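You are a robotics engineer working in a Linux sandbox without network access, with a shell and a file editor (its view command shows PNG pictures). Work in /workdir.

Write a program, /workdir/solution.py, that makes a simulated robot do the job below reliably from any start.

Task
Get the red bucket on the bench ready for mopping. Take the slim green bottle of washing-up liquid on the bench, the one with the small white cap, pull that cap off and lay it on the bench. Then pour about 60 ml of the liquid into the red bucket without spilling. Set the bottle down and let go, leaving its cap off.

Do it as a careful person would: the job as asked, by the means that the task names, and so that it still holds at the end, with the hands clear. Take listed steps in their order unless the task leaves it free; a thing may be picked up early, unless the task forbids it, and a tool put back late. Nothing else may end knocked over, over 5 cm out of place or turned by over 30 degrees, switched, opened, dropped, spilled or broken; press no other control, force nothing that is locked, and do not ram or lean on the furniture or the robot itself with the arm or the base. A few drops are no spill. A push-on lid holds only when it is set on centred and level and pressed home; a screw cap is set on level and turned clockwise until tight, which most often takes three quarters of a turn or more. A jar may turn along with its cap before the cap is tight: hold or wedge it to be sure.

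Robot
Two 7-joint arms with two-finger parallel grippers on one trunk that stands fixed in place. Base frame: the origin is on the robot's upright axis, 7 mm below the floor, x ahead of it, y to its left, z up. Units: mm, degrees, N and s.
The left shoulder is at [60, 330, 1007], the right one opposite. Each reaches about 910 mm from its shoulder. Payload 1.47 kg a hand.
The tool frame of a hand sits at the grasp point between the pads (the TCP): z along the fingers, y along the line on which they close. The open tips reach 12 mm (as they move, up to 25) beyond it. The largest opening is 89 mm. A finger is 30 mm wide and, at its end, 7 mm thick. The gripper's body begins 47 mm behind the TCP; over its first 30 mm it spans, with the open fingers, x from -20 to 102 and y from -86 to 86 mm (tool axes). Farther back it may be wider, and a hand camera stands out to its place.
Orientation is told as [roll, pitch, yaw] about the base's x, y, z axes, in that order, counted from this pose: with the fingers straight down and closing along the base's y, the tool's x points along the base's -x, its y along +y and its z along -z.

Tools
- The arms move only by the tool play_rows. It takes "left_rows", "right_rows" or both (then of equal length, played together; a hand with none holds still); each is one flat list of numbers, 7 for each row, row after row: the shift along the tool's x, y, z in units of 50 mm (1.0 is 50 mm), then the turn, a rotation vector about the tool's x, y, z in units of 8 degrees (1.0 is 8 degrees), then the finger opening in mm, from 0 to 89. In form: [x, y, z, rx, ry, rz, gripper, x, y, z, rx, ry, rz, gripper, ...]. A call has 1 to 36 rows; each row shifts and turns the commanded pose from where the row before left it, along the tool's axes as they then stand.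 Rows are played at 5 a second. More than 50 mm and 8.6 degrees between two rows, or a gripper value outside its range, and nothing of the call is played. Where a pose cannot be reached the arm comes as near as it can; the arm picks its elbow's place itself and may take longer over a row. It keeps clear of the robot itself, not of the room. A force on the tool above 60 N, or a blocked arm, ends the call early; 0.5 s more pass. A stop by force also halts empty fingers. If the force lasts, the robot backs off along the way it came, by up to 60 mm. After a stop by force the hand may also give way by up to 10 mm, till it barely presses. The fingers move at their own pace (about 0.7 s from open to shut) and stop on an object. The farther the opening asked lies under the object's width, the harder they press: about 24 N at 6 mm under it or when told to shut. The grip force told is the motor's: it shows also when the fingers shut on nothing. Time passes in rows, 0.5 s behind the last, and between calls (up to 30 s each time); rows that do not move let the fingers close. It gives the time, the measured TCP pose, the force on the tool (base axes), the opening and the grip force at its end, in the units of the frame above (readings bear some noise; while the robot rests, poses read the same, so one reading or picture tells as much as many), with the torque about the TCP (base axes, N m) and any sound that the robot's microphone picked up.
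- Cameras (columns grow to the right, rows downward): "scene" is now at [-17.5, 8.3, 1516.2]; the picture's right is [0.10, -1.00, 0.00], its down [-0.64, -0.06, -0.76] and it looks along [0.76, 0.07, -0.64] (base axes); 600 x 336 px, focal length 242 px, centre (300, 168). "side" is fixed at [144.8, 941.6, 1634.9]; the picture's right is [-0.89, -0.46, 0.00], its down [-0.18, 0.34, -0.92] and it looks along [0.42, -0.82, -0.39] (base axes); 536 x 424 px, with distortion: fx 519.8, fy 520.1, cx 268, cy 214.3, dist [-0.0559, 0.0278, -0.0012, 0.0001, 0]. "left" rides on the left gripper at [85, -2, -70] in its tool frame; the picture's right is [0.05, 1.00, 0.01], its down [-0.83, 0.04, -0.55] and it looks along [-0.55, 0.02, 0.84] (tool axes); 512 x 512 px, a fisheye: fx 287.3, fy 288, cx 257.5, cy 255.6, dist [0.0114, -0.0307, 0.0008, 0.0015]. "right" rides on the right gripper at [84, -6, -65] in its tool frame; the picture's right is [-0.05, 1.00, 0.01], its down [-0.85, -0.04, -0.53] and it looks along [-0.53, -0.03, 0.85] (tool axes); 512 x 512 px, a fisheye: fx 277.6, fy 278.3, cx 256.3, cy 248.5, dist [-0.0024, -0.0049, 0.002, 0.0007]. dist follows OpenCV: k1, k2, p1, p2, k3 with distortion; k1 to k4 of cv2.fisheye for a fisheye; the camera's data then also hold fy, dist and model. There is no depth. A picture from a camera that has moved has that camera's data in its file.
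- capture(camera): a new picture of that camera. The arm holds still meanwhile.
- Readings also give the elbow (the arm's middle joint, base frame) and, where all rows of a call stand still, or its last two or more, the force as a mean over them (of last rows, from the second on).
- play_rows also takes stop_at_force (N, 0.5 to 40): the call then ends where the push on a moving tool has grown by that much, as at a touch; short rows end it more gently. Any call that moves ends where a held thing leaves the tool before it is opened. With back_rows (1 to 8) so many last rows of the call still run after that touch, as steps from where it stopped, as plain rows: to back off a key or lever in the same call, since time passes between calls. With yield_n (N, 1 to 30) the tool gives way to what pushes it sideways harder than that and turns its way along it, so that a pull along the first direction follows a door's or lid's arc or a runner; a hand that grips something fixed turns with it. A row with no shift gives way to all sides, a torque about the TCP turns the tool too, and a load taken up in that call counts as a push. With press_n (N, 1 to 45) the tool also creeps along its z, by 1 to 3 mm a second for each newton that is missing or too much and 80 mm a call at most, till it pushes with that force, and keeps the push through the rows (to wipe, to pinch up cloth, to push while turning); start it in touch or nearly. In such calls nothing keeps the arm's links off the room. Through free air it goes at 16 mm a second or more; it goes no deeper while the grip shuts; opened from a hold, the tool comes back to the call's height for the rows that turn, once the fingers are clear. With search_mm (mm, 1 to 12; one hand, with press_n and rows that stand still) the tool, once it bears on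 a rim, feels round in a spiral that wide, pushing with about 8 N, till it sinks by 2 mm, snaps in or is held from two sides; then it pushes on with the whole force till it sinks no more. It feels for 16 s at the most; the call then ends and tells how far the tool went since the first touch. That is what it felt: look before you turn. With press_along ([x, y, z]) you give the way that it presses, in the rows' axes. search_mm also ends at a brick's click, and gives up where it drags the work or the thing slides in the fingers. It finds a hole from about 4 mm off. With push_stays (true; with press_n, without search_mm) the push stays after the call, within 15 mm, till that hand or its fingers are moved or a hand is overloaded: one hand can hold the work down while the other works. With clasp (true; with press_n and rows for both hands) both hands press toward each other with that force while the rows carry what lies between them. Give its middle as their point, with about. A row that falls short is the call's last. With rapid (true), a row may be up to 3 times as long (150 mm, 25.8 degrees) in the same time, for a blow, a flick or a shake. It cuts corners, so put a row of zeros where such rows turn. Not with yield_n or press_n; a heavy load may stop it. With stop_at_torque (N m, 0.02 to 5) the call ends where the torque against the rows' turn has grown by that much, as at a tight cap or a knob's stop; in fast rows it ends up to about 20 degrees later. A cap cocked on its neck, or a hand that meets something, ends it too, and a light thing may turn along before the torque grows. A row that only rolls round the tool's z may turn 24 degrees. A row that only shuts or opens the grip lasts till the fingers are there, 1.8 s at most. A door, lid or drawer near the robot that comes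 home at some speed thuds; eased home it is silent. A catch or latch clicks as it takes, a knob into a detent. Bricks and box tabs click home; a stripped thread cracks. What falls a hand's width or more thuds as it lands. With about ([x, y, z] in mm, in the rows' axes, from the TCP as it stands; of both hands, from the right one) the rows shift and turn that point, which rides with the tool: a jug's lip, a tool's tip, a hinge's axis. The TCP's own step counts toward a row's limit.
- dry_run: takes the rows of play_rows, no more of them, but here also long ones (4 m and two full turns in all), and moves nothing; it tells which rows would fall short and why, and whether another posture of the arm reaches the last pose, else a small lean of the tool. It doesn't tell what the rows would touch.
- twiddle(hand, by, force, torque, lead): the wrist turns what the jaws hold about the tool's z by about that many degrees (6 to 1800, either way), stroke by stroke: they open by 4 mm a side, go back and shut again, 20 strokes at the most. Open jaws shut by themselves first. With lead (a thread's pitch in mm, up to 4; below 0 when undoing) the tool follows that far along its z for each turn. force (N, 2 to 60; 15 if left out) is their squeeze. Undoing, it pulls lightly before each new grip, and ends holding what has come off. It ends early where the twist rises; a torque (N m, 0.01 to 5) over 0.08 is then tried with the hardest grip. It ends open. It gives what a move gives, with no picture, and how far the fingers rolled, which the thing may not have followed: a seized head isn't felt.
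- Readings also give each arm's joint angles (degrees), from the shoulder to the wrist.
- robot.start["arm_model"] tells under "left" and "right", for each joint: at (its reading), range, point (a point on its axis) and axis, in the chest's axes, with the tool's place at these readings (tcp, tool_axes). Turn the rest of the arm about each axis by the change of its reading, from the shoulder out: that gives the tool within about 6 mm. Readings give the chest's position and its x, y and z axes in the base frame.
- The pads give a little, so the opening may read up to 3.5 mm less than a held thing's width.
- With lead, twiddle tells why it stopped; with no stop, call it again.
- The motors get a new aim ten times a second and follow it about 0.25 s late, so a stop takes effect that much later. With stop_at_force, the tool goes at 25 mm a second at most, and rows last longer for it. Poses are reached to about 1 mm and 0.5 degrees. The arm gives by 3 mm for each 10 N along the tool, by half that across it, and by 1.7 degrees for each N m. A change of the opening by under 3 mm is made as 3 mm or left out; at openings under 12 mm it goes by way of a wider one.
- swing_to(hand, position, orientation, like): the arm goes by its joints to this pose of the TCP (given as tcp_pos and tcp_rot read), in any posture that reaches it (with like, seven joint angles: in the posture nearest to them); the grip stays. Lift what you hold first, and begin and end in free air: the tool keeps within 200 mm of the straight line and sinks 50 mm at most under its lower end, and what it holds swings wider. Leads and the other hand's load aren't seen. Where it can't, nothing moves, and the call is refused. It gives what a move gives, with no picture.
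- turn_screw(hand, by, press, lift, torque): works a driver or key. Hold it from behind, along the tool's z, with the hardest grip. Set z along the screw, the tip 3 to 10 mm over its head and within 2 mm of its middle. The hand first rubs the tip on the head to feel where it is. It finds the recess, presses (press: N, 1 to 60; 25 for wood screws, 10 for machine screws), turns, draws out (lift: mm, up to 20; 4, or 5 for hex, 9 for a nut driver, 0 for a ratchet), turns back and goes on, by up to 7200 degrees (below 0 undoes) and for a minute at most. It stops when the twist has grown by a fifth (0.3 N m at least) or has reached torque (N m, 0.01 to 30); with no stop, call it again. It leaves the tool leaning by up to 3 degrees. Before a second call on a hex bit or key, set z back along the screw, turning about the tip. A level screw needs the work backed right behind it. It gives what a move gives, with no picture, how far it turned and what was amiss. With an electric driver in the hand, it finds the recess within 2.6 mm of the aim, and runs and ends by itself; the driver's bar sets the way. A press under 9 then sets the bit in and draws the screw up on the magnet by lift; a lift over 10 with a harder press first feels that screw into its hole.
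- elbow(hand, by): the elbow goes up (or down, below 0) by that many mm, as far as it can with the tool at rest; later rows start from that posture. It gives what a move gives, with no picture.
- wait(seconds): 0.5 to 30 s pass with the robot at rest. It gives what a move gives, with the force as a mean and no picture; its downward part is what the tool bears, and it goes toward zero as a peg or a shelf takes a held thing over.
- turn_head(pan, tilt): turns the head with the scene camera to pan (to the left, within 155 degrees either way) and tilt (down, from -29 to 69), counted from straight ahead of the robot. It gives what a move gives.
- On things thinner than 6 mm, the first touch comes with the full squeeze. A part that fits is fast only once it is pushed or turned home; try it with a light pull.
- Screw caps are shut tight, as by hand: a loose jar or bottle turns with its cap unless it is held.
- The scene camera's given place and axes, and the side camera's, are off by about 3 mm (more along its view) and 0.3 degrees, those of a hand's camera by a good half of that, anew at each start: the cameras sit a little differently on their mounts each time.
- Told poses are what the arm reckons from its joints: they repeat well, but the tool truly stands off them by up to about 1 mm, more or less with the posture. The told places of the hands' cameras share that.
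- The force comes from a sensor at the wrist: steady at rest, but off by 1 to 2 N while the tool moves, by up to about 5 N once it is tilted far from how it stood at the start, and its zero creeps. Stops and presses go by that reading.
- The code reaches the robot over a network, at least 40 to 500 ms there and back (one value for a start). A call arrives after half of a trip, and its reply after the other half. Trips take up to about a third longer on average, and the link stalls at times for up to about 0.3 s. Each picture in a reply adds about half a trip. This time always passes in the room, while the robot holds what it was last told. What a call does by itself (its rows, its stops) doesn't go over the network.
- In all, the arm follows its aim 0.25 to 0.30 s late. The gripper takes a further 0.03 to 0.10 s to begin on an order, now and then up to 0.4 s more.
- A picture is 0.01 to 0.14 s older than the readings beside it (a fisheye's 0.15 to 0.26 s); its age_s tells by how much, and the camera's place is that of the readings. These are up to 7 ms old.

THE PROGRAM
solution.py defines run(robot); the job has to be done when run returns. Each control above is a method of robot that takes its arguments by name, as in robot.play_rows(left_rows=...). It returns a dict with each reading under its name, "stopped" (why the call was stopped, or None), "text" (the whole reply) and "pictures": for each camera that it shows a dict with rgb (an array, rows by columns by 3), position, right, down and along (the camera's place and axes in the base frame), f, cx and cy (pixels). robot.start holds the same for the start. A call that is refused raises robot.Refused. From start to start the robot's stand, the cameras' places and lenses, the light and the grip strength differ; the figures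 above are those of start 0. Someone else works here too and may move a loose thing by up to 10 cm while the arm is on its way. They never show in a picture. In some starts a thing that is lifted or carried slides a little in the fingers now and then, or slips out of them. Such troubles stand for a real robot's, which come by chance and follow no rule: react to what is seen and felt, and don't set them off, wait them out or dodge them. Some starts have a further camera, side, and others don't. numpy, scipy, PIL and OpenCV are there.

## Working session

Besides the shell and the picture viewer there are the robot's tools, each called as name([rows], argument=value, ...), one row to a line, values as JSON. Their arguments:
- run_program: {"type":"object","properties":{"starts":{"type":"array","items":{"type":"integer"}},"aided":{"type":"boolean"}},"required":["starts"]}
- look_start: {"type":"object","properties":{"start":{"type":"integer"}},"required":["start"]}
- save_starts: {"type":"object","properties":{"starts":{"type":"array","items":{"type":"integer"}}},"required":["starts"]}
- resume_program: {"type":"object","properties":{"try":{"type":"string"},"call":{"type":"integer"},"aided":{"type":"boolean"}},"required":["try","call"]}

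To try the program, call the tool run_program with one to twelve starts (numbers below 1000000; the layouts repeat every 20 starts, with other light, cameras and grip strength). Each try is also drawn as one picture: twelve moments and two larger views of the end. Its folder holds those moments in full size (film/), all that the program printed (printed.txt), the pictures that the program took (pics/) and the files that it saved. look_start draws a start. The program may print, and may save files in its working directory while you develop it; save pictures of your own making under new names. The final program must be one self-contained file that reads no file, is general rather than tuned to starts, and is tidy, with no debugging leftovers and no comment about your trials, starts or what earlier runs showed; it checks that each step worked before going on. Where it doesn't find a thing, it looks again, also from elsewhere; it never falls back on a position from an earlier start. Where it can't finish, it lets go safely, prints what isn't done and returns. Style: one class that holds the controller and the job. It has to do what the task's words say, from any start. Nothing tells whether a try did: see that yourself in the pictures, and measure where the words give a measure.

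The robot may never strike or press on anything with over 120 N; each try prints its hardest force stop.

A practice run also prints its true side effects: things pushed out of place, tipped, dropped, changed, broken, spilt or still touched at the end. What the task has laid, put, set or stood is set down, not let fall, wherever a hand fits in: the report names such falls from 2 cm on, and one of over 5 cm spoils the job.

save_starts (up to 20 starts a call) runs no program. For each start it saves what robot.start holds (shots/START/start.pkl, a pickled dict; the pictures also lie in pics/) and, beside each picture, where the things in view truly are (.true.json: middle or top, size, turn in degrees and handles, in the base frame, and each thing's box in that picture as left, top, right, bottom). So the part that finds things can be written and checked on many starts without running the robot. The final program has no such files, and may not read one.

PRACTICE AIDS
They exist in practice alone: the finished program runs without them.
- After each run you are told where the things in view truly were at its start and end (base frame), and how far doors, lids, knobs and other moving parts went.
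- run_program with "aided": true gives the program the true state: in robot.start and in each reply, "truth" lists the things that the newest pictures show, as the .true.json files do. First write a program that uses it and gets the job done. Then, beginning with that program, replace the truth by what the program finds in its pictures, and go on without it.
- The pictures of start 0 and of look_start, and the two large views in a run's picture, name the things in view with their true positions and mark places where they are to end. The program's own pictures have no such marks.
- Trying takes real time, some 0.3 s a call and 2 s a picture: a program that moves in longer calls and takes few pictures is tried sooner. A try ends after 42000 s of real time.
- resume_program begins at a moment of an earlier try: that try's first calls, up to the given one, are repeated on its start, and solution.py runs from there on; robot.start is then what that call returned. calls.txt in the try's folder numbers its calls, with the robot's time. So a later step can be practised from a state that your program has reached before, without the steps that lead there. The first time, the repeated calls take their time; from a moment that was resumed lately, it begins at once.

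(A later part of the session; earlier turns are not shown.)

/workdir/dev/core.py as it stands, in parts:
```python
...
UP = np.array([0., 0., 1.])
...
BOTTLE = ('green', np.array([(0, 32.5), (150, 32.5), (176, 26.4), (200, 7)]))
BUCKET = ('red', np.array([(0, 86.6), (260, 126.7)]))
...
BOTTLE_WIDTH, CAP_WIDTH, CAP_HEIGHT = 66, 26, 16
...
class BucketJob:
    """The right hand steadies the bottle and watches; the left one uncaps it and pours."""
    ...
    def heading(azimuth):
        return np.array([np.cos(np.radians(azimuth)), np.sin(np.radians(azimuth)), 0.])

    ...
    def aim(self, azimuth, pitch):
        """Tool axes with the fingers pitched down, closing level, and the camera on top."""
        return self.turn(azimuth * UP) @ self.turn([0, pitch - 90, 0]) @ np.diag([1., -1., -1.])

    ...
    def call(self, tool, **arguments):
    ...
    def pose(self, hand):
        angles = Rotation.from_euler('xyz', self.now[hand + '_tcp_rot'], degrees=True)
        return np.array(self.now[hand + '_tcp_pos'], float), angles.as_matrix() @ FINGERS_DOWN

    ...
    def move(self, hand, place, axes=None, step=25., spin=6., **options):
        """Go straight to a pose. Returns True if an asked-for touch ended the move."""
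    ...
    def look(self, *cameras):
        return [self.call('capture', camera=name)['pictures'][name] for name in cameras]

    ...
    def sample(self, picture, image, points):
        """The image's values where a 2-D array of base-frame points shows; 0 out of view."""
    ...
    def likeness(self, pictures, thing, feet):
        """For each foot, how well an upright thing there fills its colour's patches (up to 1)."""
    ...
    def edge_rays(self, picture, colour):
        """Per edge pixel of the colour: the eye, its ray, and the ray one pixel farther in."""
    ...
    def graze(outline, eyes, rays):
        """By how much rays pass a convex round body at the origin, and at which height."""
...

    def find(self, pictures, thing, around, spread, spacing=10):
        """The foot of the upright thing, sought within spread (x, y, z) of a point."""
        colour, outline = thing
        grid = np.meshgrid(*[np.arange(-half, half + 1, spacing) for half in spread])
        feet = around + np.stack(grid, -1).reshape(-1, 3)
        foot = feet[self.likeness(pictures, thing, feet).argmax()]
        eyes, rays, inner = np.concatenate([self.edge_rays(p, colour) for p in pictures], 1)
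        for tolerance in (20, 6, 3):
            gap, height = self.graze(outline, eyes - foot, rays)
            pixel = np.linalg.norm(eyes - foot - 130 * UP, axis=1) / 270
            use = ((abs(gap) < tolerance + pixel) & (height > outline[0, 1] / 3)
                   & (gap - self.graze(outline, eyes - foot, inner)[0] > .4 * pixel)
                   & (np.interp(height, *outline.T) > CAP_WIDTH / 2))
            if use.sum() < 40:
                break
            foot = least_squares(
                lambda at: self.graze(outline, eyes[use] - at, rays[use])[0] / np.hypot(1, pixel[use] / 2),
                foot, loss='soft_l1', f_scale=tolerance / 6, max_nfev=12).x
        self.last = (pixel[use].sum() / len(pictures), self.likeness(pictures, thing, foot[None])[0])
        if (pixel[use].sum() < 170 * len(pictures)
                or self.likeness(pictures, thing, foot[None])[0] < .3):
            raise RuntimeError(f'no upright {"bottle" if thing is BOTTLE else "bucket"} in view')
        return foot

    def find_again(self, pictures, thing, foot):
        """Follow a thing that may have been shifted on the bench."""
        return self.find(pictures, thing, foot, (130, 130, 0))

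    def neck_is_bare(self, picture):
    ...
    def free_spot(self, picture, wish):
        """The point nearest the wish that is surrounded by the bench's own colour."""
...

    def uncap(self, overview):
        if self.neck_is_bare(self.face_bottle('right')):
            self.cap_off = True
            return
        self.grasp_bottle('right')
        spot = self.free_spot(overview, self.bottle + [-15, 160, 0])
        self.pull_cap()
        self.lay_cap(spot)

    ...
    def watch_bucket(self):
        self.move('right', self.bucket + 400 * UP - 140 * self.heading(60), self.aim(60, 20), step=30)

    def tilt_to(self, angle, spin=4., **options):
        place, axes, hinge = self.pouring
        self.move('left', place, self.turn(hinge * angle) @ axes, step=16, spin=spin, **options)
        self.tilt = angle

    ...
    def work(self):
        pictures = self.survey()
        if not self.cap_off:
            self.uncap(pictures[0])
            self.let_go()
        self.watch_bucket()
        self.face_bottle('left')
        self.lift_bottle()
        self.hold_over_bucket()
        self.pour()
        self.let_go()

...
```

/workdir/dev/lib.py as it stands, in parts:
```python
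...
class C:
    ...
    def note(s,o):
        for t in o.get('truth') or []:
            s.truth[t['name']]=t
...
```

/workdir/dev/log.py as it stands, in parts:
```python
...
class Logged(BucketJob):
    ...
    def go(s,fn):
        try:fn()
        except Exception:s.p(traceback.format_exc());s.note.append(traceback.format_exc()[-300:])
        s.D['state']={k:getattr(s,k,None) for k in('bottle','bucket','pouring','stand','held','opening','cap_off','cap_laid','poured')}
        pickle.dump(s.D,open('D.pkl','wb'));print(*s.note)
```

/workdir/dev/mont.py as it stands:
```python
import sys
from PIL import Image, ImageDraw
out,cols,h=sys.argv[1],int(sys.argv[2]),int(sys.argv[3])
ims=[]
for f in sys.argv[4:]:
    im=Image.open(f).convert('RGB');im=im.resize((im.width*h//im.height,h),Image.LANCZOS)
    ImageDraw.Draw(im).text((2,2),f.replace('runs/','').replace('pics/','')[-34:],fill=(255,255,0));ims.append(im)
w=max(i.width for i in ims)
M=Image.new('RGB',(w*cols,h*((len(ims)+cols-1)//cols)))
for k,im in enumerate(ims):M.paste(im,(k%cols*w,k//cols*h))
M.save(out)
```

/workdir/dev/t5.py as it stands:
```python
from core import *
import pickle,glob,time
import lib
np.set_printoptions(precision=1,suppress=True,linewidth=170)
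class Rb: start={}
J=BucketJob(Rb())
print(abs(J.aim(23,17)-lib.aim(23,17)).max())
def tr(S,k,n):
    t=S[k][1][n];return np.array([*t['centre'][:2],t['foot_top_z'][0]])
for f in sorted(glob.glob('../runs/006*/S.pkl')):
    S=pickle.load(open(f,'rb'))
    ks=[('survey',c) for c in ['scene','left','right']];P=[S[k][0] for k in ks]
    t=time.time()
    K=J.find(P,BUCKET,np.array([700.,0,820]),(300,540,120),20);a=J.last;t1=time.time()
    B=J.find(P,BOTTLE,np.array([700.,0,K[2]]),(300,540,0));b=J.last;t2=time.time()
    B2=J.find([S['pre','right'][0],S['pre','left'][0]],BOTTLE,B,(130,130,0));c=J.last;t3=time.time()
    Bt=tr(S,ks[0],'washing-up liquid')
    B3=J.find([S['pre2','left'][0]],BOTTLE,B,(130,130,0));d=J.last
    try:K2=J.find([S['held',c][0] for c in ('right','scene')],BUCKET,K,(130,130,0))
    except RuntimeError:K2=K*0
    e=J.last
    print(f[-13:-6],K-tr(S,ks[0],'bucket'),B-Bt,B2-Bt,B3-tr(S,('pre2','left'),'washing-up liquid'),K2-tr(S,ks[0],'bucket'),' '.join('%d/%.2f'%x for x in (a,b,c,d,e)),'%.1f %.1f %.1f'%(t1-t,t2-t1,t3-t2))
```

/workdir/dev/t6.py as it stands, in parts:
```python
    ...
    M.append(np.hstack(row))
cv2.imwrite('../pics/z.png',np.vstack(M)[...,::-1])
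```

run_program(starts=[0,2,3,4])

```text
start 0: the program ran to its end; ended at 129 s after 77 calls; force stops 0; side effects: dish liquid tipped; dish liquid is still touched; picture: runs/008_start0/film.png
truly, at the start (base frame, mm): washing-up liquid middle [688.0, 131.0, 935.0], turned 5.0 degrees; bucket middle [734.0, -136.0, 957.0], turned 16.0 degrees
truly, at the end (base frame, mm): washing-up liquid middle [782.0, -12.0, 1217.0], turned -7.0 degrees; bucket middle [734.0, -136.0, 957.0], turned 16.0 degrees; red bucket bail middle [707.0, -39.0, 970.0], turned to -0.0 degrees (shut 0.0, open 264.0); open washing powder sachet middle [839.0, 65.0, 834.0]; scrubbing brush middle [812.0, 209.0, 869.0], turned 98.0 degrees; rubber basin plug middle [928.0, 4.0, 842.0], turned 3.0 degrees; lid middle [1159.0, 91.0, 1066.0], turned -44.0 degrees; wooden spoon middle [806.0, -345.0, 835.0], turned 83.0 degrees; washing powder tub middle [1032.0, 73.0, 874.0], turned -40.0 degrees; spray bottle trigger middle [1200.0, -40.0, 1052.0], turned to -0.0 degrees (shut 0.0, open 20.0); sponge middle [898.0, -268.0, 843.0]; measuring jug middle [1054.0, -168.0, 899.0], turned -146.0 degrees
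truly, parts that move: red bucket bail turns from 0 (shut) to 264 (open) degrees: -0 at the start, -0 to -0 on the way, -0 at the end; top bench drawer slides from 0 (shut) to 475 (open) mm: 0 at the start, 0 to 0 on the way, 0 at the end; second bench drawer slides from 0 (shut) to 475 (open) mm: 0 at the start, 0 to 0 on the way, 0 at the end; spray bottle trigger turns from 0 (shut) to 20 (open) degrees: -0 at the start, -0 to -0 on the way, -0 at the end
Trouble: no upright bottle in view.
Trouble: no upright bottle in view.
me] for name in cameras]
            ~~~~~~~~~^^^^^^^^^^^^^^^^^^^^^^^^
  File "solution.py", line 475, in call
    if tool=='capture' and s.keep:s.D['pics'].append((s.n,o['time'],s.tilt,o['pictures'][k['camera']]))
                                                          ~^^^^^^^^
KeyError: 'time'

start 2: the program ran to its end; ended at 87 s after 51 calls; force stops 0; side effects: dish liquid tipped; dish liquid is still touched; picture: runs/008_start2/film.png
truly, at the start (base frame, mm): washing-up liquid middle [701.0, 97.0, 921.0], turned 1.0 degrees; bucket middle [722.0, -169.0, 943.0], turned 9.0 degrees
truly, at the end (base frame, mm): washing-up liquid middle [778.0, -48.0, 1203.0], turned -11.0 degrees; bucket middle [722.0, -169.0, 943.0], turned 9.0 degrees; red bucket bail middle [705.0, -70.0, 956.0], turned to -0.0 degrees (shut 0.0, open 264.0); spray bottle trigger middle [1070.0, -128.0, 1038.0], turned to -0.0 degrees (shut 0.0, open 20.0); open washing powder sachet middle [838.0, 21.0, 821.0]; wooden spoon middle [727.0, -422.0, 821.0], turned 95.0 degrees; rubber basin plug middle [919.0, -50.0, 828.0], turned -4.0 degrees; scrubbing brush middle [855.0, 167.0, 855.0], turned 116.0 degrees; sponge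 middle [847.0, -342.0, 829.0]; lid middle [1163.0, 73.0, 1052.0], turned -106.0 degrees; washing powder tub middle [1042.0, -20.0, 860.0], turned 23.0 degrees; spray bottle middle [1099.0, -151.0, 948.0], turned -39.0 degrees
truly, parts that move: red bucket bail turns from 0 (shut) to 264 (open) degrees: -0 at the start, -0 to -0 on the way, -0 at the end; top bench drawer slides from 0 (shut) to 475 (open) mm: 0 at the start, 0 to 0 on the way, 0 at the end; second bench drawer slides from 0 (shut) to 475 (open) mm: 0 at the start, 0 to 0 on the way, 0 at the end; spray bottle trigger turns from 0 (shut) to 20 (open) degrees: -0 at the start, -0 to -0 on the way, -0 at the end
me] for name in cameras]
            ~~~~~~~~~^^^^^^^^^^^^^^^^^^^^^^^^
  File "solution.py", line 475, in call
    if tool=='capture' and s.keep:s.D['pics'].append((s.n,o['time'],s.tilt,o['pictures'][k['camera']]))
                                                          ~^^^^^^^^
KeyError: 'time'

start 3: the program ran to its end; ended at 30 s after 36 calls; force stops 0; side effects: none; picture: runs/008_start3/film.png
truly, at the start (base frame, mm): washing-up liquid middle [675.0, 213.0, 930.0], turned -8.0 degrees; bucket middle [754.0, -33.0, 952.0], turned 15.0 degrees
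truly, at the end (base frame, mm): washing-up liquid middle [675.0, 213.0, 930.0], turned -8.0 degrees; bucket middle [754.0, -33.0, 952.0], turned 15.0 degrees; washing-up liquid cap middle [675.0, 213.0, 1033.0], turned -8.0 degrees; red bucket bail middle [727.0, 65.0, 965.0], turned to -0.0 degrees (shut 0.0, open 264.0)
truly, parts that move: red bucket bail turns from 0 (shut) to 264 (open) degrees: -0 at the start, -0 to -0 on the way, -0 at the end
Trouble: it found no way there; nothing moved.
Trouble: it found no way there; nothing moved.
Trouble: it found no way there; nothing moved.
Trouble: it found no way there; nothing moved.

start 4: the program ran to its end; ended at 70 s after 51 calls; force stops 0; side effects: none; picture: runs/008_start4/film.png
truly, at the start (base frame, mm): washing-up liquid middle [649.0, 196.0, 918.0], turned 6.0 degrees; bucket middle [729.0, -63.0, 940.0], turned 24.0 degrees
truly, at the end (base frame, mm): washing-up liquid middle [649.0, 196.0, 918.0], turned 6.0 degrees; bucket middle [729.0, -63.0, 940.0], turned 24.0 degrees; washing-up liquid cap middle [649.0, 196.0, 1021.0], turned 6.0 degrees; red bucket bail middle [689.0, 29.0, 953.0], turned to -0.0 degrees (shut 0.0, open 264.0)
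truly, parts that move: red bucket bail turns from 0 (shut) to 264 (open) degrees: -0 at the start, -0 to -0 on the way, -0 at the end; top bench drawer slides from 0 (shut) to 475 (open) mm: 0 at the start, 0 to 0 on the way, 0 at the end
Trouble: no upright bottle in view.
Trouble: no upright bottle in view.
Trouble: no upright bottle in view.
Trouble: no upright bottle in view.
```

```bash
cd /workdir; cat runs/008_start2/log.txt | cut -c1-170 | head -62; grep -h found runs/008_start[04]/log.txt; sed -n 7,12p runs/008_start3/log.txt; wc -l solution.py
```

```text
1 3.4 survey/to_lookout/swing r [ 470.4 -230.3 1199.4] [-0.3  0.9 -0.8] 88.9 [ 26 -49  -9 159  12  -7 -18]  
2 6.6 survey/to_lookout/swing l [ 470.1  230.3 1199.7] [0.4 0.2 0. ] 88.9 [ 26 -48  -5 158  31  -7 -34]  
3 7.7 survey l [ 470.3  230.  1200.1] [ 0.2  0.3 -0.1] 88.9 [ 26 -48  -5 158  31  -7 -34]  
4 7.7 survey/look left
5 7.7 survey/look right
6 7.7 survey/look scene
   found red [ 718.2 -170.6  814. ] [719.23, 0.95]
   found green [696.4  94.3 812. ] [269.32, 0.76]
7 11.9 uncap/face_bottle/swing r [ 541.6   52.5 1141.8] [ 0.1  1.1 -1.1] 88.9 [  5  24  64 110  64 -63 -64]  
8 12.7 uncap/face_bottle/set_fingers r [ 541.4   52.7 1141.6] [-0.1  1.1 -1. ] 88.9 [  5  24  64 110  64 -63 -64]  
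9 12.7 uncap/face_bottle/look left
10 12.7 uncap/face_bottle/look right
   found red [ 743.3 -195.5  803.5] [402.05, 0.57]
   found green [722.3 102.  785.7] [245.59, 0.69]
11 15.8 uncap/face_bottle/move r [626.5  77.2 941.7] [-0.2  1.1 -1.2] 88.9 [ 17  56  46 100  35 -70 -49]  
12 15.8 uncap/face_bottle/look right
   found green [700.4  99.2 812.6] [245.16, 0.62]
13 17.2 uncap/face_bottle/move r [604.5  71.9 966.7] [ 0.   0.9 -1.2] 88.9 [ 16  51  48 106  38 -72 -50]  
14 17.2 uncap/face_bottle/look right
   found green [701.9  98.2 811.6] [253.14, 0.64]
15 18.9 uncap/grasp_bottle/move r [638.9  82.1 926.8] [-0.3  1.  -1.3] 88.9 [ 19  59  44  96  34 -69 -49]  
16 20.7 uncap/grasp_bottle/move r [697.4  97.6 896.5] [-0.3  1.2 -1. ] 88.9 [ 23  69  40  78  32 -60 -53]  
17 22.0 uncap/grasp_bottle/grip/set_fingers r [697.8  97.4 896.5] [ 0.1  0.7 -1.1] 65.5 [ 23  69  40  78  32 -60 -52]  
18 25.8 uncap/pull_cap/move l [ 708.    96.1 1120.5] [-0.2 -0.3  0.2] 0.0 [13 34 10 51 -3 78 -9]  
19 28.1 uncap/pull_cap/move l [ 706.6   95.2 1073.9] [-0.1 -0.3  0. ] 0.0 [12 31 11 64 -3 68 -9]  
20 30.9 uncap/pull_cap/feel_down/move l [ 707.4   94.5 1059.6] [-0.1 -0.2  1.4] 0.0 [12 30 11 66 -2 66 -9] stopped in row 11 (left hand): the force on the tool changed 
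21 32.3 uncap/pull_cap/move l [ 697.3  100.  1069.6] [-0.1 -0.3  0.1] 0.0 [11 28 11 69 -2 66 -9]  
22 33.5 uncap/pull_cap/set_fingers l [ 697.3  100.  1069.6] [-0.1 -0.3  0. ] 50.0 [11 28 11 69 -2 66 -9]  
23 35.3 uncap/pull_cap/move l [ 697.9  100.7 1041.9] [ 0.1 -0.2 -0.1] 50.0 [11 27 11 74 -2 61 -9]  
24 36.5 uncap/pull_cap/grip/set_fingers l [ 697.7  100.3 1041.4] [-0.9 -1.3  0.1] 25.6 [11 27 11 74 -2 61 -9]  
25 39.8 uncap/pull_cap/move l [ 698.4  100.2 1076.6] [ 0.1 -0.1 -0.1] 25.6 [12 28 11 67 -2 67 -9]  ['heard: pop']
26 41.8 uncap/lay_cap/move l [ 693.4  254.2 1047.6] [ 0.1 -0.4  0. ] 25.6 [ -3  19   9  84   5  61 -27]  
27 44.0 uncap/lay_cap/move l [693.4 256.3 865.1] [ 0.3 -0.3  0.4] 25.6 [ -3  28   9 102   6  34 -30]  
28 47.5 uncap/lay_cap/feel_down/move l [693.  256.9 841.4] [ 0.  -0.2  0.7] 25.6 [ -3  31   9 103   6  31 -30] stopped in row 15 (left hand): the force on the tool change
29 48.5 uncap/lay_cap/set_fingers l [692.9 256.9 841.3] [-0.1 -0.2  0.3] 46.1 [ -3  31   9 103   6  31 -30]  
30 50.1 uncap/lay_cap/move l [692.6 256.6 882.1] [ 0.2 -0.1  0. ] 46.1 [ -3  27   9 101   6  37 -30]  
31 51.4 let_go/set_fingers l [692.8 256.6 881.1] [0.1 0.  0. ] 88.9 [ -3  27   9 101   6  36 -30]  
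32 54.2 let_go/withdraw/move l [ 692.1  256.8 1141.9] [-0.1 -0.2  0.3] 88.9 [ -2  22   9  65   4  78 -25]  
33 55.2 let_go/set_fingers r [697.6  97.6 896.5] [-0.2  0.9 -1. ] 88.9 [ 23  69  40  78  32 -60 -52]  
34 57.6 let_go/withdraw/move r [605.8  73.1 966.6] [-0.2  1.1 -1. ] 88.9 [ 16  51  48 105  38 -71 -49]  
35 59.6 let_go/withdraw/move r [ 605.    74.5 1141.4] [-0.1  1.  -0.9] 88.9 [ 15  33  54  95  62 -59 -71]  
36 63.1 watch_bucket/move r [ 672.6 -317.3 1203.6] [ 0.6 -0.5 -0.2] 88.9 [-80  52  98  95   8  46 -65]  
37 66.0 face_bottle/swing l [ 551.2  152.3 1141.6] [ 0.4 -0.1 -0.1] 88.9 [  5 -17  11 151 -10 -32  10]  
38 66.8 face_bottle/set_fingers l [ 551.7  152.3 1141.8] [ 0.2  0.2 -0.2] 88.9 [  5 -17  11 151 -10 -32  10]  
39 66.8 face_bottle/look left
40 66.8 face_bottle/look right
   found red [ 720.3 -169.9  814.4] [866.54, 0.93]
   found green [699.3  94.1 810. ] [205.74, 0.65]
41 70.0 face_bottle/move l [606.2 129.  964.6] [-0.1 -0.2 -0.3] 88.9 [  6  25  16 142   2 -64  -8]  
42 70.0 face_bottle/look left
   found green [697.6  96.2 815.3] [238.84, 0.57]
43 71.7 lift_bottle/grasp_bottle/move l [636.3 118.3 929.9] [0.1 0.3 0. ] 88.9 [  7  34  15 134   2 -65  -9]  
44 73.7 lift_bottle/grasp_bottle/move l [693.4  97.  901.3] [ 0.2 -0.1  0.1] 88.9 [  9  45  14 119   1 -61 -11]  
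45 74.9 lift_bottle/grasp_bottle/grip/set_fingers l [693.5  97.4 901.6] [0.3 0.9 0.7] 65.2 [  9  45  14 119   1 -61 -10]  
46 76.7 lift_bottle/move l [693.7  96.9 930.8] [ 0.1  0.3 -2.9] 65.2 [  9  40  14 120   2 -58 -10]  
47 80.7 lift_bottle/move l [ 692.3   98.  1195.5] [ 0.3  0.4 -3. ] 65.2 [  8   7  15 116   8 -21  -9]  
48 80.7 hold_over_bucket/look right
   found red [ 720.8 -168.2  812.7] [1027.07, 0.92]
49 83.7 hold_over_bucket/tilt_to/move l [ 777.8  -28.7 1192.7] [ 0.2  0.3 -2.8] 65.2 [ 43  34 -16  78  33  -9 -23]  
50 87.3 pour/tilt_to/move l [ 777.   -29.4 1193.2] [ 0.4  0.1 -2.7] 65.2 [ 64  46 -54  80  16 -12 -40]  
51 87.3 pour/look right
Traceback (most recent call last):
7 7.9 uncap/face_bottle/swing r [ 470.  -230.4 1199.9] [ 0.  -0.4  0.4] 88.8 [ 26 -49  -9 159  12  -7 -18]  
8 10.7 let_go/set_fingers l [ 469.8  229.7 1200.2] [ 2.5 -1.7  1.9] 88.8 [ 26 -49  -9 159  11  -7 -18]  
9 11.5 let_go/set_fingers r [ 470.  -230.4 1199.9] [ 0.1 -0.3  0.3] 88.8 [ 26 -49  -9 159  12  -7 -18]  
10 12.3 survey/to_lookout/swing r [ 470.  -230.4 1199.9] [ 0.3 -0.2  0.3] 88.8 [ 26 -49  -9 159  12  -7 -18]  
495 solution.py
```

```bash
cd /workdir; ls runs/008_start2/pics/*.png | xargs -n1 basename | tr '\n' ' '; python3 dev/mont.py pics/m.png 4 300 $(ls runs/008_start2/pics/*_[lr]*.png | sed -n '3,8p;9,10p;11p;13p') runs/008_start0/pics/010_*.png runs/008_start0/pics/011_*.png
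```

```text
000_left.png 000_right.png 000_scene.png 000_side.png 005_left.png 006_right.png 007_scene.png 010_left.png 011_right.png 014_right.png 016_right.png 049_left.png 050_right.png 052_left.png 060_right.png 064_right.png 
```

View /workdir/pics/m.png

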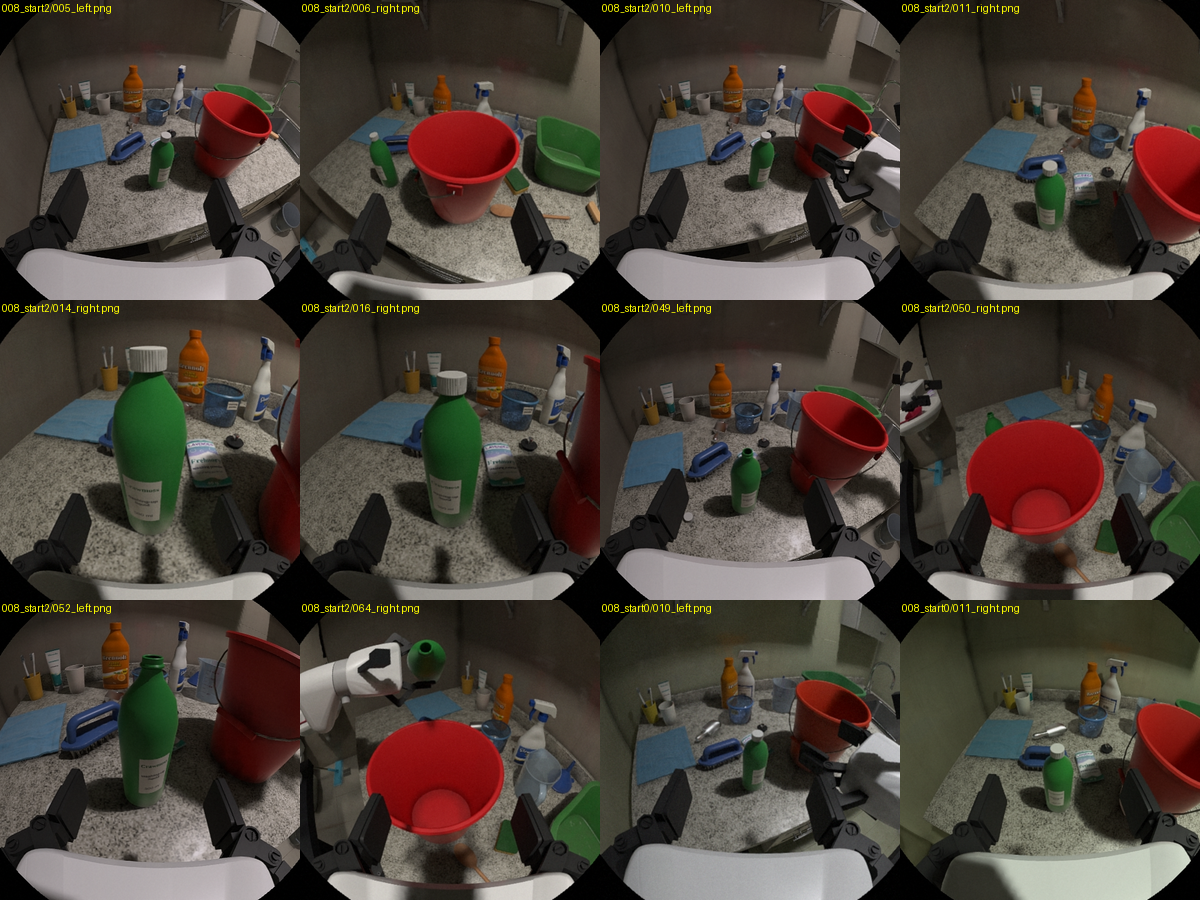

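```bash
cd /workdir/dev; python3 - <<'EOF'
s=open('core.py').read()
a=s.index("    def find(self");b=s.index("    def find_again")
s=s[:a]+'''    def find(self, pictures, thing, around, spread, spacing=10):
        """The foot of the upright thing, sought within spread (x, y, z) of where it is expected."""
        colour, outline = thing
        grid = np.meshgrid(*[np.arange(-half, half + 1, spacing) for half in spread])
        offsets = np.stack(grid, -1).reshape(-1, 3)
        scores = self.likeness(pictures, thing, around + offsets) - .12 * offsets.any(1)
        foot = around + offsets[scores.argmax()]
        free = np.eye(3)[np.nonzero(spread)]
        eyes, rays, inner = np.concatenate([self.edge_rays(p, colour) for p in pictures], 1)
        for tolerance in (25, 12, 6, 3):
            gap, height = self.graze(outline, eyes - foot, rays)
            pixel = np.linalg.norm(eyes - foot - 130 * UP, axis=1) / 270
            use = ((abs(gap) < tolerance + pixel) & (height > outline[0, 1] / 3)
                   & (gap - self.graze(outline, eyes - foot, inner)[0] > .4 * pixel)
                   & (np.interp(height, *outline.T) > CAP_WIDTH / 2))
            if pixel[use].sum() < 80 * len(pictures):
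                break
            noise = np.hypot(1, pixel[use] / 2)
            fit = least_squares(lambda shift: self.graze(outline, eyes[use] - foot - shift @ free, rays[use])[0] / noise,
                                np.ones(len(free)), loss='soft_l1', f_scale=tolerance / 6, max_nfev=15)
            foot = foot + fit.x @ free
        else:
            self.last = (pixel[use].sum() / len(pictures), self.likeness(pictures, thing, foot[None])[0])
            if self.likeness(pictures, thing, foot[None])[0] > .3:
                return foot
        raise RuntimeError(f'no upright {"bottle" if thing is BOTTLE else "bucket"} in view')

'''+s[b:]
open('core.py','w').write(s)
EOF
python3 t5.py
cat > t7.py <<'EOF'
from core import *
import json
np.set_printoptions(precision=1,suppress=True,linewidth=170)
class Rb: start={}
J=BucketJob(Rb())
def P(f):
    d=json.load(open(f+'.json'));d['rgb']=cv2.imread(f+'.png')[...,::-1];return d
if __name__=='__main__':
  for s,B,K in [(0,(688,131,827),(734,-136,827)),(2,(701,97,813),(722,-169,813)),(4,(649,196,810),(729,-63,810))]:
    B=np.array(B,float);K=np.array(K,float)
    ps=[P(f'../runs/008_start{s}/pics/'+n) for n in('010_left','011_right')]
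    for off in [(0,0,0),(43,-64,0)]:
        print(s,J.find_again(ps,BUCKET,K+off)-K,np.round(J.last,2).tolist(),J.find_again(ps[1:],BOTTLE,B+off)-B,np.round(J.last,2).tolist())
EOF
cat ../runs/008_start0/pics/010_left.json; python3 t7.py
```

```text
2.220446049250313e-16
_start1 [-2.9  2.1  0.1] [-4.  -0.1  0.1] [-3.3  1.4  0.1] [ 1.  -3.7  0.1] [-4.6  1.7  0.1] 653/0.89 213/0.68 164/0.62 151/0.60 861/0.95 1.0 0.6 0.4
start10 [0.  3.6 1.1] [-2.7  1.1  1.1] [-2.3  2.   1.1] [0.7 0.3 1.1] [-1.7  3.3  1.1] 563/0.93 209/0.75 210/0.67 207/0.63 790/0.96 1.0 0.6 0.4
start11 [-0.5  3.9  1.4] [-2.5 -1.3  1.4] [-4.4  1.9  1.4] [-3.1 -1.4  1.4] [-1.4  5.   1.4] 590/0.92 211/0.71 195/0.67 209/0.50 806/0.95 1.0 0.6 0.4
start14 [1.3 2.7 2.1] [-0.3 -0.3  2.1] [-1.7  1.6  2.1] [-3.1 -0.8  2.1] [-0.7  2.8  2.1] 584/0.90 184/0.73 165/0.65 168/0.71 754/0.91 1.0 0.6 0.4
start15 [ 1.7 -0.8  0.7] [-1.  -0.8  0.7] [ 0.3 -1.5  0.7] [-4.2 -1.6  0.7] [ 0.  -0.1  0.7] 647/0.91 255/0.76 229/0.73 228/0.62 923/0.96 1.0 0.6 0.4
start16 [1.  1.1 1.1] [-1.1 -0.2  1.1] [-0.9  0.1  1.1] [-1.   0.5  1.1] [-0.9  1.1  1.1] 599/0.94 211/0.62 197/0.60 174/0.60 701/0.91 1.0 0.6 0.4
start18 [ 3.  -0.4 -1.7] [ 0.1 -3.4 -1.7] [-1.1 -1.3 -1.7] [ 0.4 -0.8 -1.7] [ 1.2  1.3 -1.7] 608/0.90 276/0.76 234/0.71 221/0.58 918/0.96 1.0 0.6 0.4
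_start5 [-2.7  0.8 -0.4] [-3.2 -2.9 -0.4] [-4.2 -0.9 -0.4] [-1.2 -3.1 -0.4] [-0.4  2.2 -0.4] 640/0.95 208/0.76 202/0.64 184/0.52 886/0.96 0.9 0.6 0.4
_start6 [ 2.9  2.5 -1.2] [-1.   1.3 -1.2] [-0.2 -0.3 -1.2] [ 2.7  0.3 -1.2] [ 0.  -0.2 -1.2] 630/0.96 239/0.76 229/0.63 206/0.74 824/0.92 1.0 0.6 0.4
_start7 [-2.3  2.1 -0.4] [-2.5  0.9 -0.4] [-2.5  2.3 -0.4] [-0.2 -0.8 -0.4] [-4.2  2.8 -0.4] 691/0.98 214/0.75 181/0.63 174/0.60 830/0.94 1.0 0.6 0.4
_start8 [ 4.8 -1.6  1.6] [ 4.5 -2.4  1.6] [ 5.  -3.6  1.6] [-0.5 -1.5  1.6] [2.2 0.6 1.6] 654/0.99 200/0.74 164/0.62 174/0.58 741/0.94 0.9 0.6 0.4
_start9 [-2.   1.9  3.2] [-3.5 -0.2  3.2] [-3.4  0.5  3.2] [-3.2 -2.4  3.2] [-2.   1.   3.2] 648/0.97 227/0.80 225/0.66 237/0.54 781/0.92 1.0 0.6 0.4
{"position": [425.8, 247.0, 1299.9], "right": [-0.3223, -0.9456, 0.0434], "down": [-0.7087, 0.2107, -0.6733], "along": [0.6276, -0.2477, -0.7381], "f": 287.3, "cx": 257.5, "cy": 255.6, "fy": 288.0, "dist": [0.0114, -0.0307, 0.0008, 0.0015], "model": "fisheye", "age_s": 0.24}0 [-1.2 -0.4  0. ] [463.29, 0.59] [-1.2 -1.4  0. ] [225.68, 0.53]
0 [  2.4 -20.9   0. ] [193.74, 0.46] [-1.2 -1.4  0. ] [225.69, 0.53]
2 [ 0.8 -2.   0. ] [506.95, 0.65] [-5.5  0.4  0. ] [247.85, 0.59]
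2 [ 0.7 -1.9  0. ] [507.67, 0.65] [-5.6  0.4  0. ] [249.12, 0.59]Traceback (most recent call last):
  File "/workdir/dev/t7.py", line 11, in <module>
    ps=[P(f'../runs/008_start{s}/pics/'+n) for n in('010_left','011_right')]
        ~^^^^^^^^^^^^^^^^^^^^^^^^^^^^^^^^^
  File "/workdir/dev/t7.py", line 7, in P
    d=json.load(open(f+'.json'));d['rgb']=cv2.imread(f+'.png')[...,::-1];return d
                ~~~~^^^^^^^^^^^
FileNotFoundError: [Errno 2] No such file or directory: '../runs/008_start4/pics/010_left.json'
```

```bash
cd /workdir; sed -n '/^def run/,$p' runs/005_start0/solution.py | tail -32; cat > dev/pl.py <<'EOF'
import numpy as np,cv2
def panel(series,W=1100,H=230,title='',ygrid=.2,xgrid=10,marks=()):
    im=np.full((H,W,3),255,np.uint8)
    X=np.concatenate([s[0] for s in series]);Y=np.concatenate([s[1] for s in series])
    x0,x1,y0,y1=X.min(),X.max(),Y.min()-ygrid/2,Y.max()+ygrid/2
    f=lambda x,y:(int(30+(x-x0)/(x1-x0)*(W-40)),int(H-14-(y-y0)/(y1-y0)*(H-28)))
    for y in np.arange(np.ceil(y0/ygrid),y1/ygrid)*ygrid:
        cv2.line(im,f(x0,y),f(x1,y),(225,)*3);cv2.putText(im,'%.3g'%y,(0,f(x0,y)[1]),0,.3,(0,0,0))
    for x in np.arange(np.ceil(x0/xgrid),x1/xgrid)*xgrid:
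        cv2.line(im,f(x,y0),f(x,y1),(225,)*3);cv2.putText(im,'%g'%x,(f(x,y0)[0],H-3),0,.3,(0,0,0))
    for x,y,c in series:
        p=[f(a,b) for a,b in zip(x,y)]
        for q in p:cv2.circle(im,q,2,c,-1)
        cv2.polylines(im,[np.array(p)],False,c)
    for x,t in marks:cv2.putText(im,t,(f(x,y0)[0],22),0,.3,(0,0,160))
    cv2.putText(im,title,(40,10),0,.4,(0,0,0));return im
EOF
python3 - <<'EOF'
import sys;sys.path.insert(0,'dev')
from pl import *
import pickle
M=[]
for s in [0,2,3,4]:
    L=np.array(pickle.load(open(f'runs/005_start{s}/L.pkl','rb')));L=L[L[:,2]>84]
    S=[L[L[:,1]==k] for k in np.unique(L[:,1])]
    M.append(panel([(a[:,0],a[:,5],(200,0,0)) for a in S],title=str(s),marks=[(a[0,0],'%d'%a[0,2]) for a in S]))
cv2.imwrite('pics/z.png',np.vstack(M))
EOF
```

```text
def run(robot):
    c=C(robot);Q,R,h,B=prelude(c);u=R.T@UP;L=[];seg=[0]
    def w():
        o=c.call('play_rows',left_rows=[0,0,0,0,0,0,58]);th=np.degrees(np.arccos((c.pose('left')[1]@u)[2]))
        L.append([o['time'],seg[0],th,*o['left_mean force'],*o['left_wrist_torque']]);return o['left_mean force'][2]
    def tilt(d):
        v=c.pose('left')[1].T@h*d/8;o=c.call('play_rows',left_rows=[0,0,0,*v,58]);seg[0]+=1
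        if o['stopped']:print(o['stopped'])
    c.move('left',Q,rv(h*66)@R,58,turn=4)
    for i in range(45):
        tilt(1);f=[w() for _ in range(4)]
        if f[-1]-f[0]>.07:break
    c.call('capture',camera='right');print('B',c.truth['washing-up liquid'])
    for d in [0,1,2,-1,3]:
        if d:tilt(d)
        for _ in range(28 if d>=0 else 3):w()
        if d==0:c.call('capture',camera='right')
    tilt(-8);[w() for _ in range(4)]
    pickle.dump(L,open('L.pkl','wb'))
    c.move('left',Q,R,58,turn=4);G=B+85*UP
    c.move('left',B+375*UP,R,58,step=20)
    c.move('left',G+15*UP,R,58,step=20)
    c.move('left',G-5*UP,R,58,step=3,stop_at_force=4)
    c.grip('left',89)
    c.move('left',G-100*h,R,89)
    print(' '*3000)
```

View /workdir/pics/z.png

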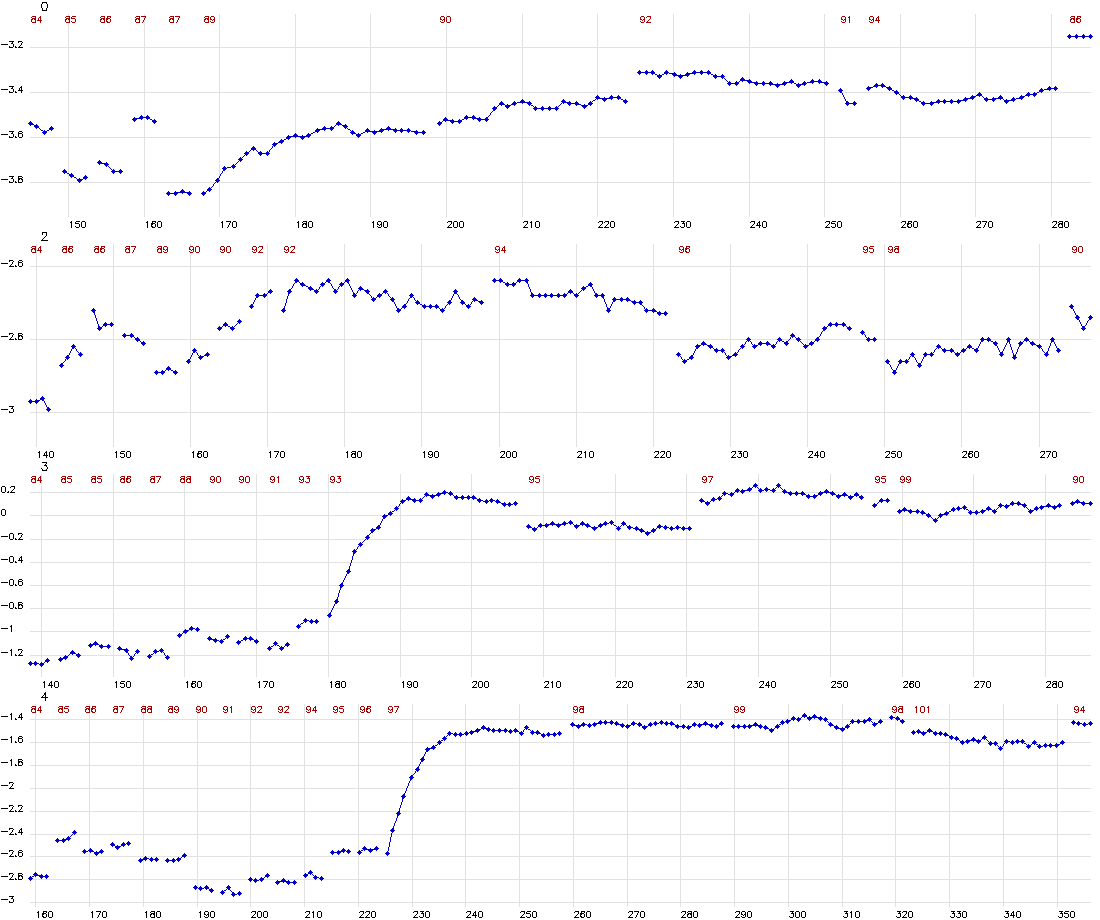

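```bash
cd /workdir/dev; python3 - <<'EOF'
s=open('core.py').read()
s=s.replace('''    def uncap(self, overview):
''','''    def uncap(self):
        self.move('left', self.bottle + [-180, 230, 370], self.aim(-25, 14))
''').replace("self.free_spot(overview, self","self.free_spot(*self.look('left'), self").replace("self.uncap(pictures[0])","self.uncap()")
s=s.replace("self.bucket + 400 * UP - 140 * self.heading(60)","self.bucket + 420 * UP - 112 * self.heading(60)")
open('core.py','w').write(s)
s=open('log.py').read()
s=s.replace("(s.n,o['time'],s.tilt,o['pictures']","(s.n,s.now['time'],s.tilt,o['pictures']")
open('log.py','w').write(s)
EOF
cat > tail1.py <<'EOF'
class Dev(Logged):
    def w(s):
        return s.call('play_rows',left_rows=[0,0,0,0,0,0,s.opening['left']])['left_mean force'][2]
    def step(s,d):
        g=s.opening['left'];v=s.pose('left')[1].T@s.pouring[2]*d/8;s.tilt+=d
        return s.call('play_rows',left_rows=[0,0,0,*v,g]+[0,0,0,0,0,0,g]*2)['left_mean force'][2]
    def pour(s):
        s.tilt_to(78);s.keep=True;s.look('right','left');tot=0
        while s.tilt<115 and tot<.7:
            f=[s.step(1)]+[s.w() for _ in range(3)]
            if f[-1]-f[1]>.05:
                while len(f)<16 and f[-1]-f[0]<.22:
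                    s.look('right');f.append(s.w())
                s.look('right')
                tot+=f[-1]-f[0];s.note.append((s.tilt,round(f[-1]-f[0],2)))
                if f[-1]-f[0]>=.22:s.step(-8)
                for _ in range(4):s.look('right');s.w()
                s.call('wait',seconds=10);s.look('right')
def run(robot):
    d=Dev(robot);d.go(d.run)
EOF
cat core.py log.py tail1.py > ../solution.py
```

```text
(no output)
```

run_program(starts=[0,2,3,4])

```text
start 0: the program ran to its end; ended at 317 s after 237 calls; force stops 0; side effects: none; picture: runs/009_start0/film.png
truly, at the start (base frame, mm): washing-up liquid middle [688.0, 131.0, 935.0], turned 5.0 degrees; bucket middle [734.0, -136.0, 957.0], turned 16.0 degrees
truly, at the end (base frame, mm): washing-up liquid middle [689.0, 131.0, 935.0], turned 5.0 degrees; bucket middle [734.0, -136.0, 957.0], turned 16.0 degrees; red bucket bail middle [707.0, -39.0, 970.0], turned to -0.0 degrees (shut 0.0, open 264.0); washing-up liquid cap middle [684.0, 289.0, 835.0], turned 5.0 degrees; scrubbing brush middle [812.0, 209.0, 869.0], turned 98.0 degrees; open washing powder sachet middle [839.0, 65.0, 834.0]; wooden spoon middle [806.0, -345.0, 835.0], turned 83.0 degrees
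truly, parts that move: red bucket bail turns from 0 (shut) to 264 (open) degrees: -0 at the start, -0 to -0 on the way, -0 at the end; top bench drawer slides from 0 (shut) to 475 (open) mm: 0 at the start, 0 to 0 on the way, 0 at the end; second bench drawer slides from 0 (shut) to 475 (open) mm: 0 at the start, 0 to 0 on the way, 0 at the end; spray bottle trigger turns from 0 (shut) to 20 (open) degrees: -0 at the start, -0 to -0 on the way, -0 at the end
(95, 0.41) (93, 0.24) (97, 0.23)

start 2: the program ran to its end; ended at 291 s after 248 calls; force stops 0; side effects: none; picture: runs/009_start2/film.png
truly, at the start (base frame, mm): washing-up liquid middle [701.0, 97.0, 921.0], turned 1.0 degrees; bucket middle [722.0, -169.0, 943.0], turned 9.0 degrees
truly, at the end (base frame, mm): washing-up liquid middle [701.0, 93.0, 921.0], turned 1.0 degrees; bucket middle [722.0, -169.0, 943.0], turned 9.0 degrees; red bucket bail middle [705.0, -70.0, 956.0], turned to -0.0 degrees (shut 0.0, open 264.0); washing-up liquid cap middle [698.0, 252.0, 821.0], turned 0.0 degrees; scrubbing brush middle [855.0, 167.0, 855.0], turned 116.0 degrees; open washing powder sachet middle [838.0, 21.0, 821.0]; wooden spoon middle [727.0, -422.0, 821.0], turned 95.0 degrees; sponge middle [847.0, -342.0, 829.0]
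truly, parts that move: red bucket bail turns from 0 (shut) to 264 (open) degrees: -0 at the start, -0 to -0 on the way, -0 at the end; top bench drawer slides from 0 (shut) to 475 (open) mm: 0 at the start, 0 to 0 on the way, 0 at the end; second bench drawer slides from 0 (shut) to 475 (open) mm: 0 at the start, 0 to 0 on the way, 0 at the end; spray bottle trigger turns from 0 (shut) to 20 (open) degrees: -0 at the start, -0 to -0 on the way, -0 at the end
(81, 0.02) (97, 0.42) (102, 0.36)

start 3: the program ran to its end; ended at 410 s after 384 calls; force stops 0; side effects: none; picture: runs/009_start3/film.png
truly, at the start (base frame, mm): washing-up liquid middle [675.0, 213.0, 930.0], turned -8.0 degrees; bucket middle [754.0, -33.0, 952.0], turned 15.0 degrees
truly, at the end (base frame, mm): washing-up liquid middle [686.0, 202.0, 930.0], turned -19.0 degrees; bucket middle [754.0, -33.0, 952.0], turned 15.0 degrees; red bucket bail middle [727.0, 65.0, 965.0], turned to -0.0 degrees (shut 0.0, open 264.0); washing-up liquid cap middle [679.0, 353.0, 830.0], turned -13.0 degrees; scrubbing brush middle [836.0, 310.0, 864.0], turned 90.0 degrees; open washing powder sachet middle [842.0, 167.0, 830.0]; wooden spoon middle [799.0, -257.0, 830.0], turned 84.0 degrees
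truly, parts that move: red bucket bail turns from 0 (shut) to 264 (open) degrees: -0 at the start, -0 to -0 on the way, -0 at the end; top bench drawer slides from 0 (shut) to 475 (open) mm: 0 at the start, 0 to 0 on the way, 0 at the end; second bench drawer slides from 0 (shut) to 475 (open) mm: 0 at the start, 0 to 0 on the way, 0 at the end; spray bottle trigger turns from 0 (shut) to 20 (open) degrees: -0 at the start, -0 to -0 on the way, -0 at the end
Trouble: the right arm fell short of its aim.
(89, 0.05) (95, 0.23) (91, 0.12) (93, 0.22) (94, 0.06) (95, 0.14)

start 4: the program ran to its end; ended at 349 s after 257 calls; force stops 0; side effects: none; picture: runs/009_start4/film.png
truly, at the start (base frame, mm): washing-up liquid middle [649.0, 196.0, 918.0], turned 6.0 degrees; bucket middle [729.0, -63.0, 940.0], turned 24.0 degrees
truly, at the end (base frame, mm): washing-up liquid middle [649.0, 198.0, 918.0], turned 6.0 degrees; bucket middle [729.0, -63.0, 940.0], turned 24.0 degrees; red bucket bail middle [689.0, 29.0, 953.0], turned to -0.0 degrees (shut 0.0, open 264.0); washing-up liquid cap middle [646.0, 354.0, 818.0], turned 6.0 degrees; scrubbing brush middle [809.0, 308.0, 852.0], turned 46.0 degrees; open washing powder sachet middle [832.0, 147.0, 818.0]
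truly, parts that move: red bucket bail turns from 0 (shut) to 264 (open) degrees: -0 at the start, -0 to -0 on the way, -0 at the end; top bench drawer slides from 0 (shut) to 475 (open) mm: 0 at the start, 0 to 0 on the way, 0 at the end; second bench drawer slides from 0 (shut) to 475 (open) mm: 0 at the start, 0 to 0 on the way, 0 at the end; spray bottle trigger turns from 0 (shut) to 20 (open) degrees: -0 at the start, -0 to -0 on the way, -0 at the end
(80, 0.11) (85, 0.14) (97, 0.31) (95, 0.24)
```

```bash
cd /workdir/dev; sed -n 9,32p ../runs/009_start3/log.txt | cut -c1-150; cat > t8.py <<'EOF'
from core import *
from pl import *
import pickle,sys
class Rb: start={}
J=BucketJob(Rb())
def ortho(p,K,half=100,st=2.):
    g=np.arange(-half,half,st);a,b=np.meshgrid(-g,-g,indexing='ij')
    return J.sample(p,p['rgb'],K+4*UP+a[...,None]*J.heading(60)+b[...,None]*J.heading(150))
if __name__=='__main__':
  M=[];G=[]
  for r in sys.argv[1:]:
    D=pickle.load(open(f'../runs/{r}/D.pkl','rb'));K=D['state']['bucket']
    S=[]
    for n,who,tool,tilt,o in D['calls']:
        if tool=='capture' or 'pour' not in who or 'tilt_to' in who:continue
        if who.endswith('step'):S.append([])
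        S[-1].append((o['time'],o['left_mean force'][2],tilt))
    S=[np.array(a) for a in S]
    G.append(panel([(a[:,0],a[:,1],(200,0,0)) for a in S],W=1500,title=r,marks=[(a[0,0],'%d'%a[0,2]) for a in S]))
    T=[]
    for n,t,tilt,p in D['pics'][:1]+D['pics'][2:]:
        v=np.ascontiguousarray(ortho(p,K)[...,::-1]);cv2.putText(v,'%.0f %d'%(t,tilt),(0,9),0,.35,(255,255,255));T.append(v)
    T=T[:32];T+=[T[0]*0]*(32-len(T));M+=[np.hstack(T[:16]),np.hstack(T[16:])]
  cv2.imwrite('../pics/z.png',np.vstack(M));cv2.imwrite('../pics/g.png',np.vstack(G))
EOF
python3 t8.py 009_start{0,2,3,4}
```

```text
7 12.7 uncap/move l [ 496.7  442.8 1190.3] [ 2.5 -1.5  1.7] 88.8 [ 40 -64 -53 145   2  16 -49]  
8 15.3 uncap/face_bottle/swing r [ 521.9  171.3 1151. ] [-0.2 -0.5  0.3] 88.8 [ 48  35  30  78  76 -62 -75]  
9 16.1 uncap/face_bottle/set_fingers r [ 521.9  171.1 1150.1] [-0.3 -0.6  0.3] 88.8 [ 48  35  30  78  76 -62 -75]  
10 16.1 uncap/face_bottle/look left
11 16.1 uncap/face_bottle/look right
   found red [756.7 -35.2 820.6] [591.04, 0.9]
   found green [673.4 210.2 820.6] [155.01, 0.6]
12 19.3 uncap/face_bottle/move r [576.6 183.9 976.2] [-0.1 -0.4  0.1] 88.8 [ 48  54  22  80  58 -61 -51]  
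13 19.3 uncap/face_bottle/look right
   found green [678.5 211.7 820.6] [206.37, 0.65]
14 21.4 uncap/grasp_bottle/move r [614.9 194.7 935.3] [-0.3 -0.5  0.2] 88.8 [ 49  64  19  67  57 -57 -52]  
15 23.2 uncap/grasp_bottle/move r [664.7 206.1 910.2] [ 0.  -0.4  0.4] 88.8 [ 56  85  10  23  78 -44 -76]  
16 24.0 let_go/set_fingers l [ 496.7  442.9 1190.4] [ 2.5 -1.8  1.6] 88.8 [ 40 -64 -52 145   2  16 -49]  
17 24.9 let_go/set_fingers r [664.8 205.9 910.4] [ 0.1 -0.5  0.2] 88.8 [ 56  85  10  23  77 -44 -76]  
18 27.5 let_go/withdraw/move r [573.7 181.7 980.7] [ 0.1 -0.6  0.3] 88.8 [ 46  53  26  82  57 -63 -53]  
19 29.5 let_go/withdraw/move r [ 572.6  181.4 1149.7] [ 0.  -0.3  0.3] 88.8 [ 48  43  29  63  78 -58 -84]  
20 32.4 survey/to_lookout/swing r [ 469.2 -230.8 1199.5] [ 0.  -0.3  0.2] 88.8 [ 26 -49  -8 160  14  -7 -20]  
21 34.2 survey/to_lookout/swing l [ 470.1  229.8 1199.7] [ 2.7 -1.8  1.5] 88.8 [ 26 -49  -9 159  10  -7 -18]  
22 35.3 survey l [ 470.   230.1 1200.2] [ 2.3 -1.7  1.8] 88.8 [ 26 -49  -9 159  10  -7 -18]  
23 35.3 survey/look left
24 35.3 survey/look right
25 35.3 survey/look scene
   found red [757.5 -32.  820.5] [635.07, 0.99]
   found green [682.1 205.2 820.5] [230.98, 0.75]
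```

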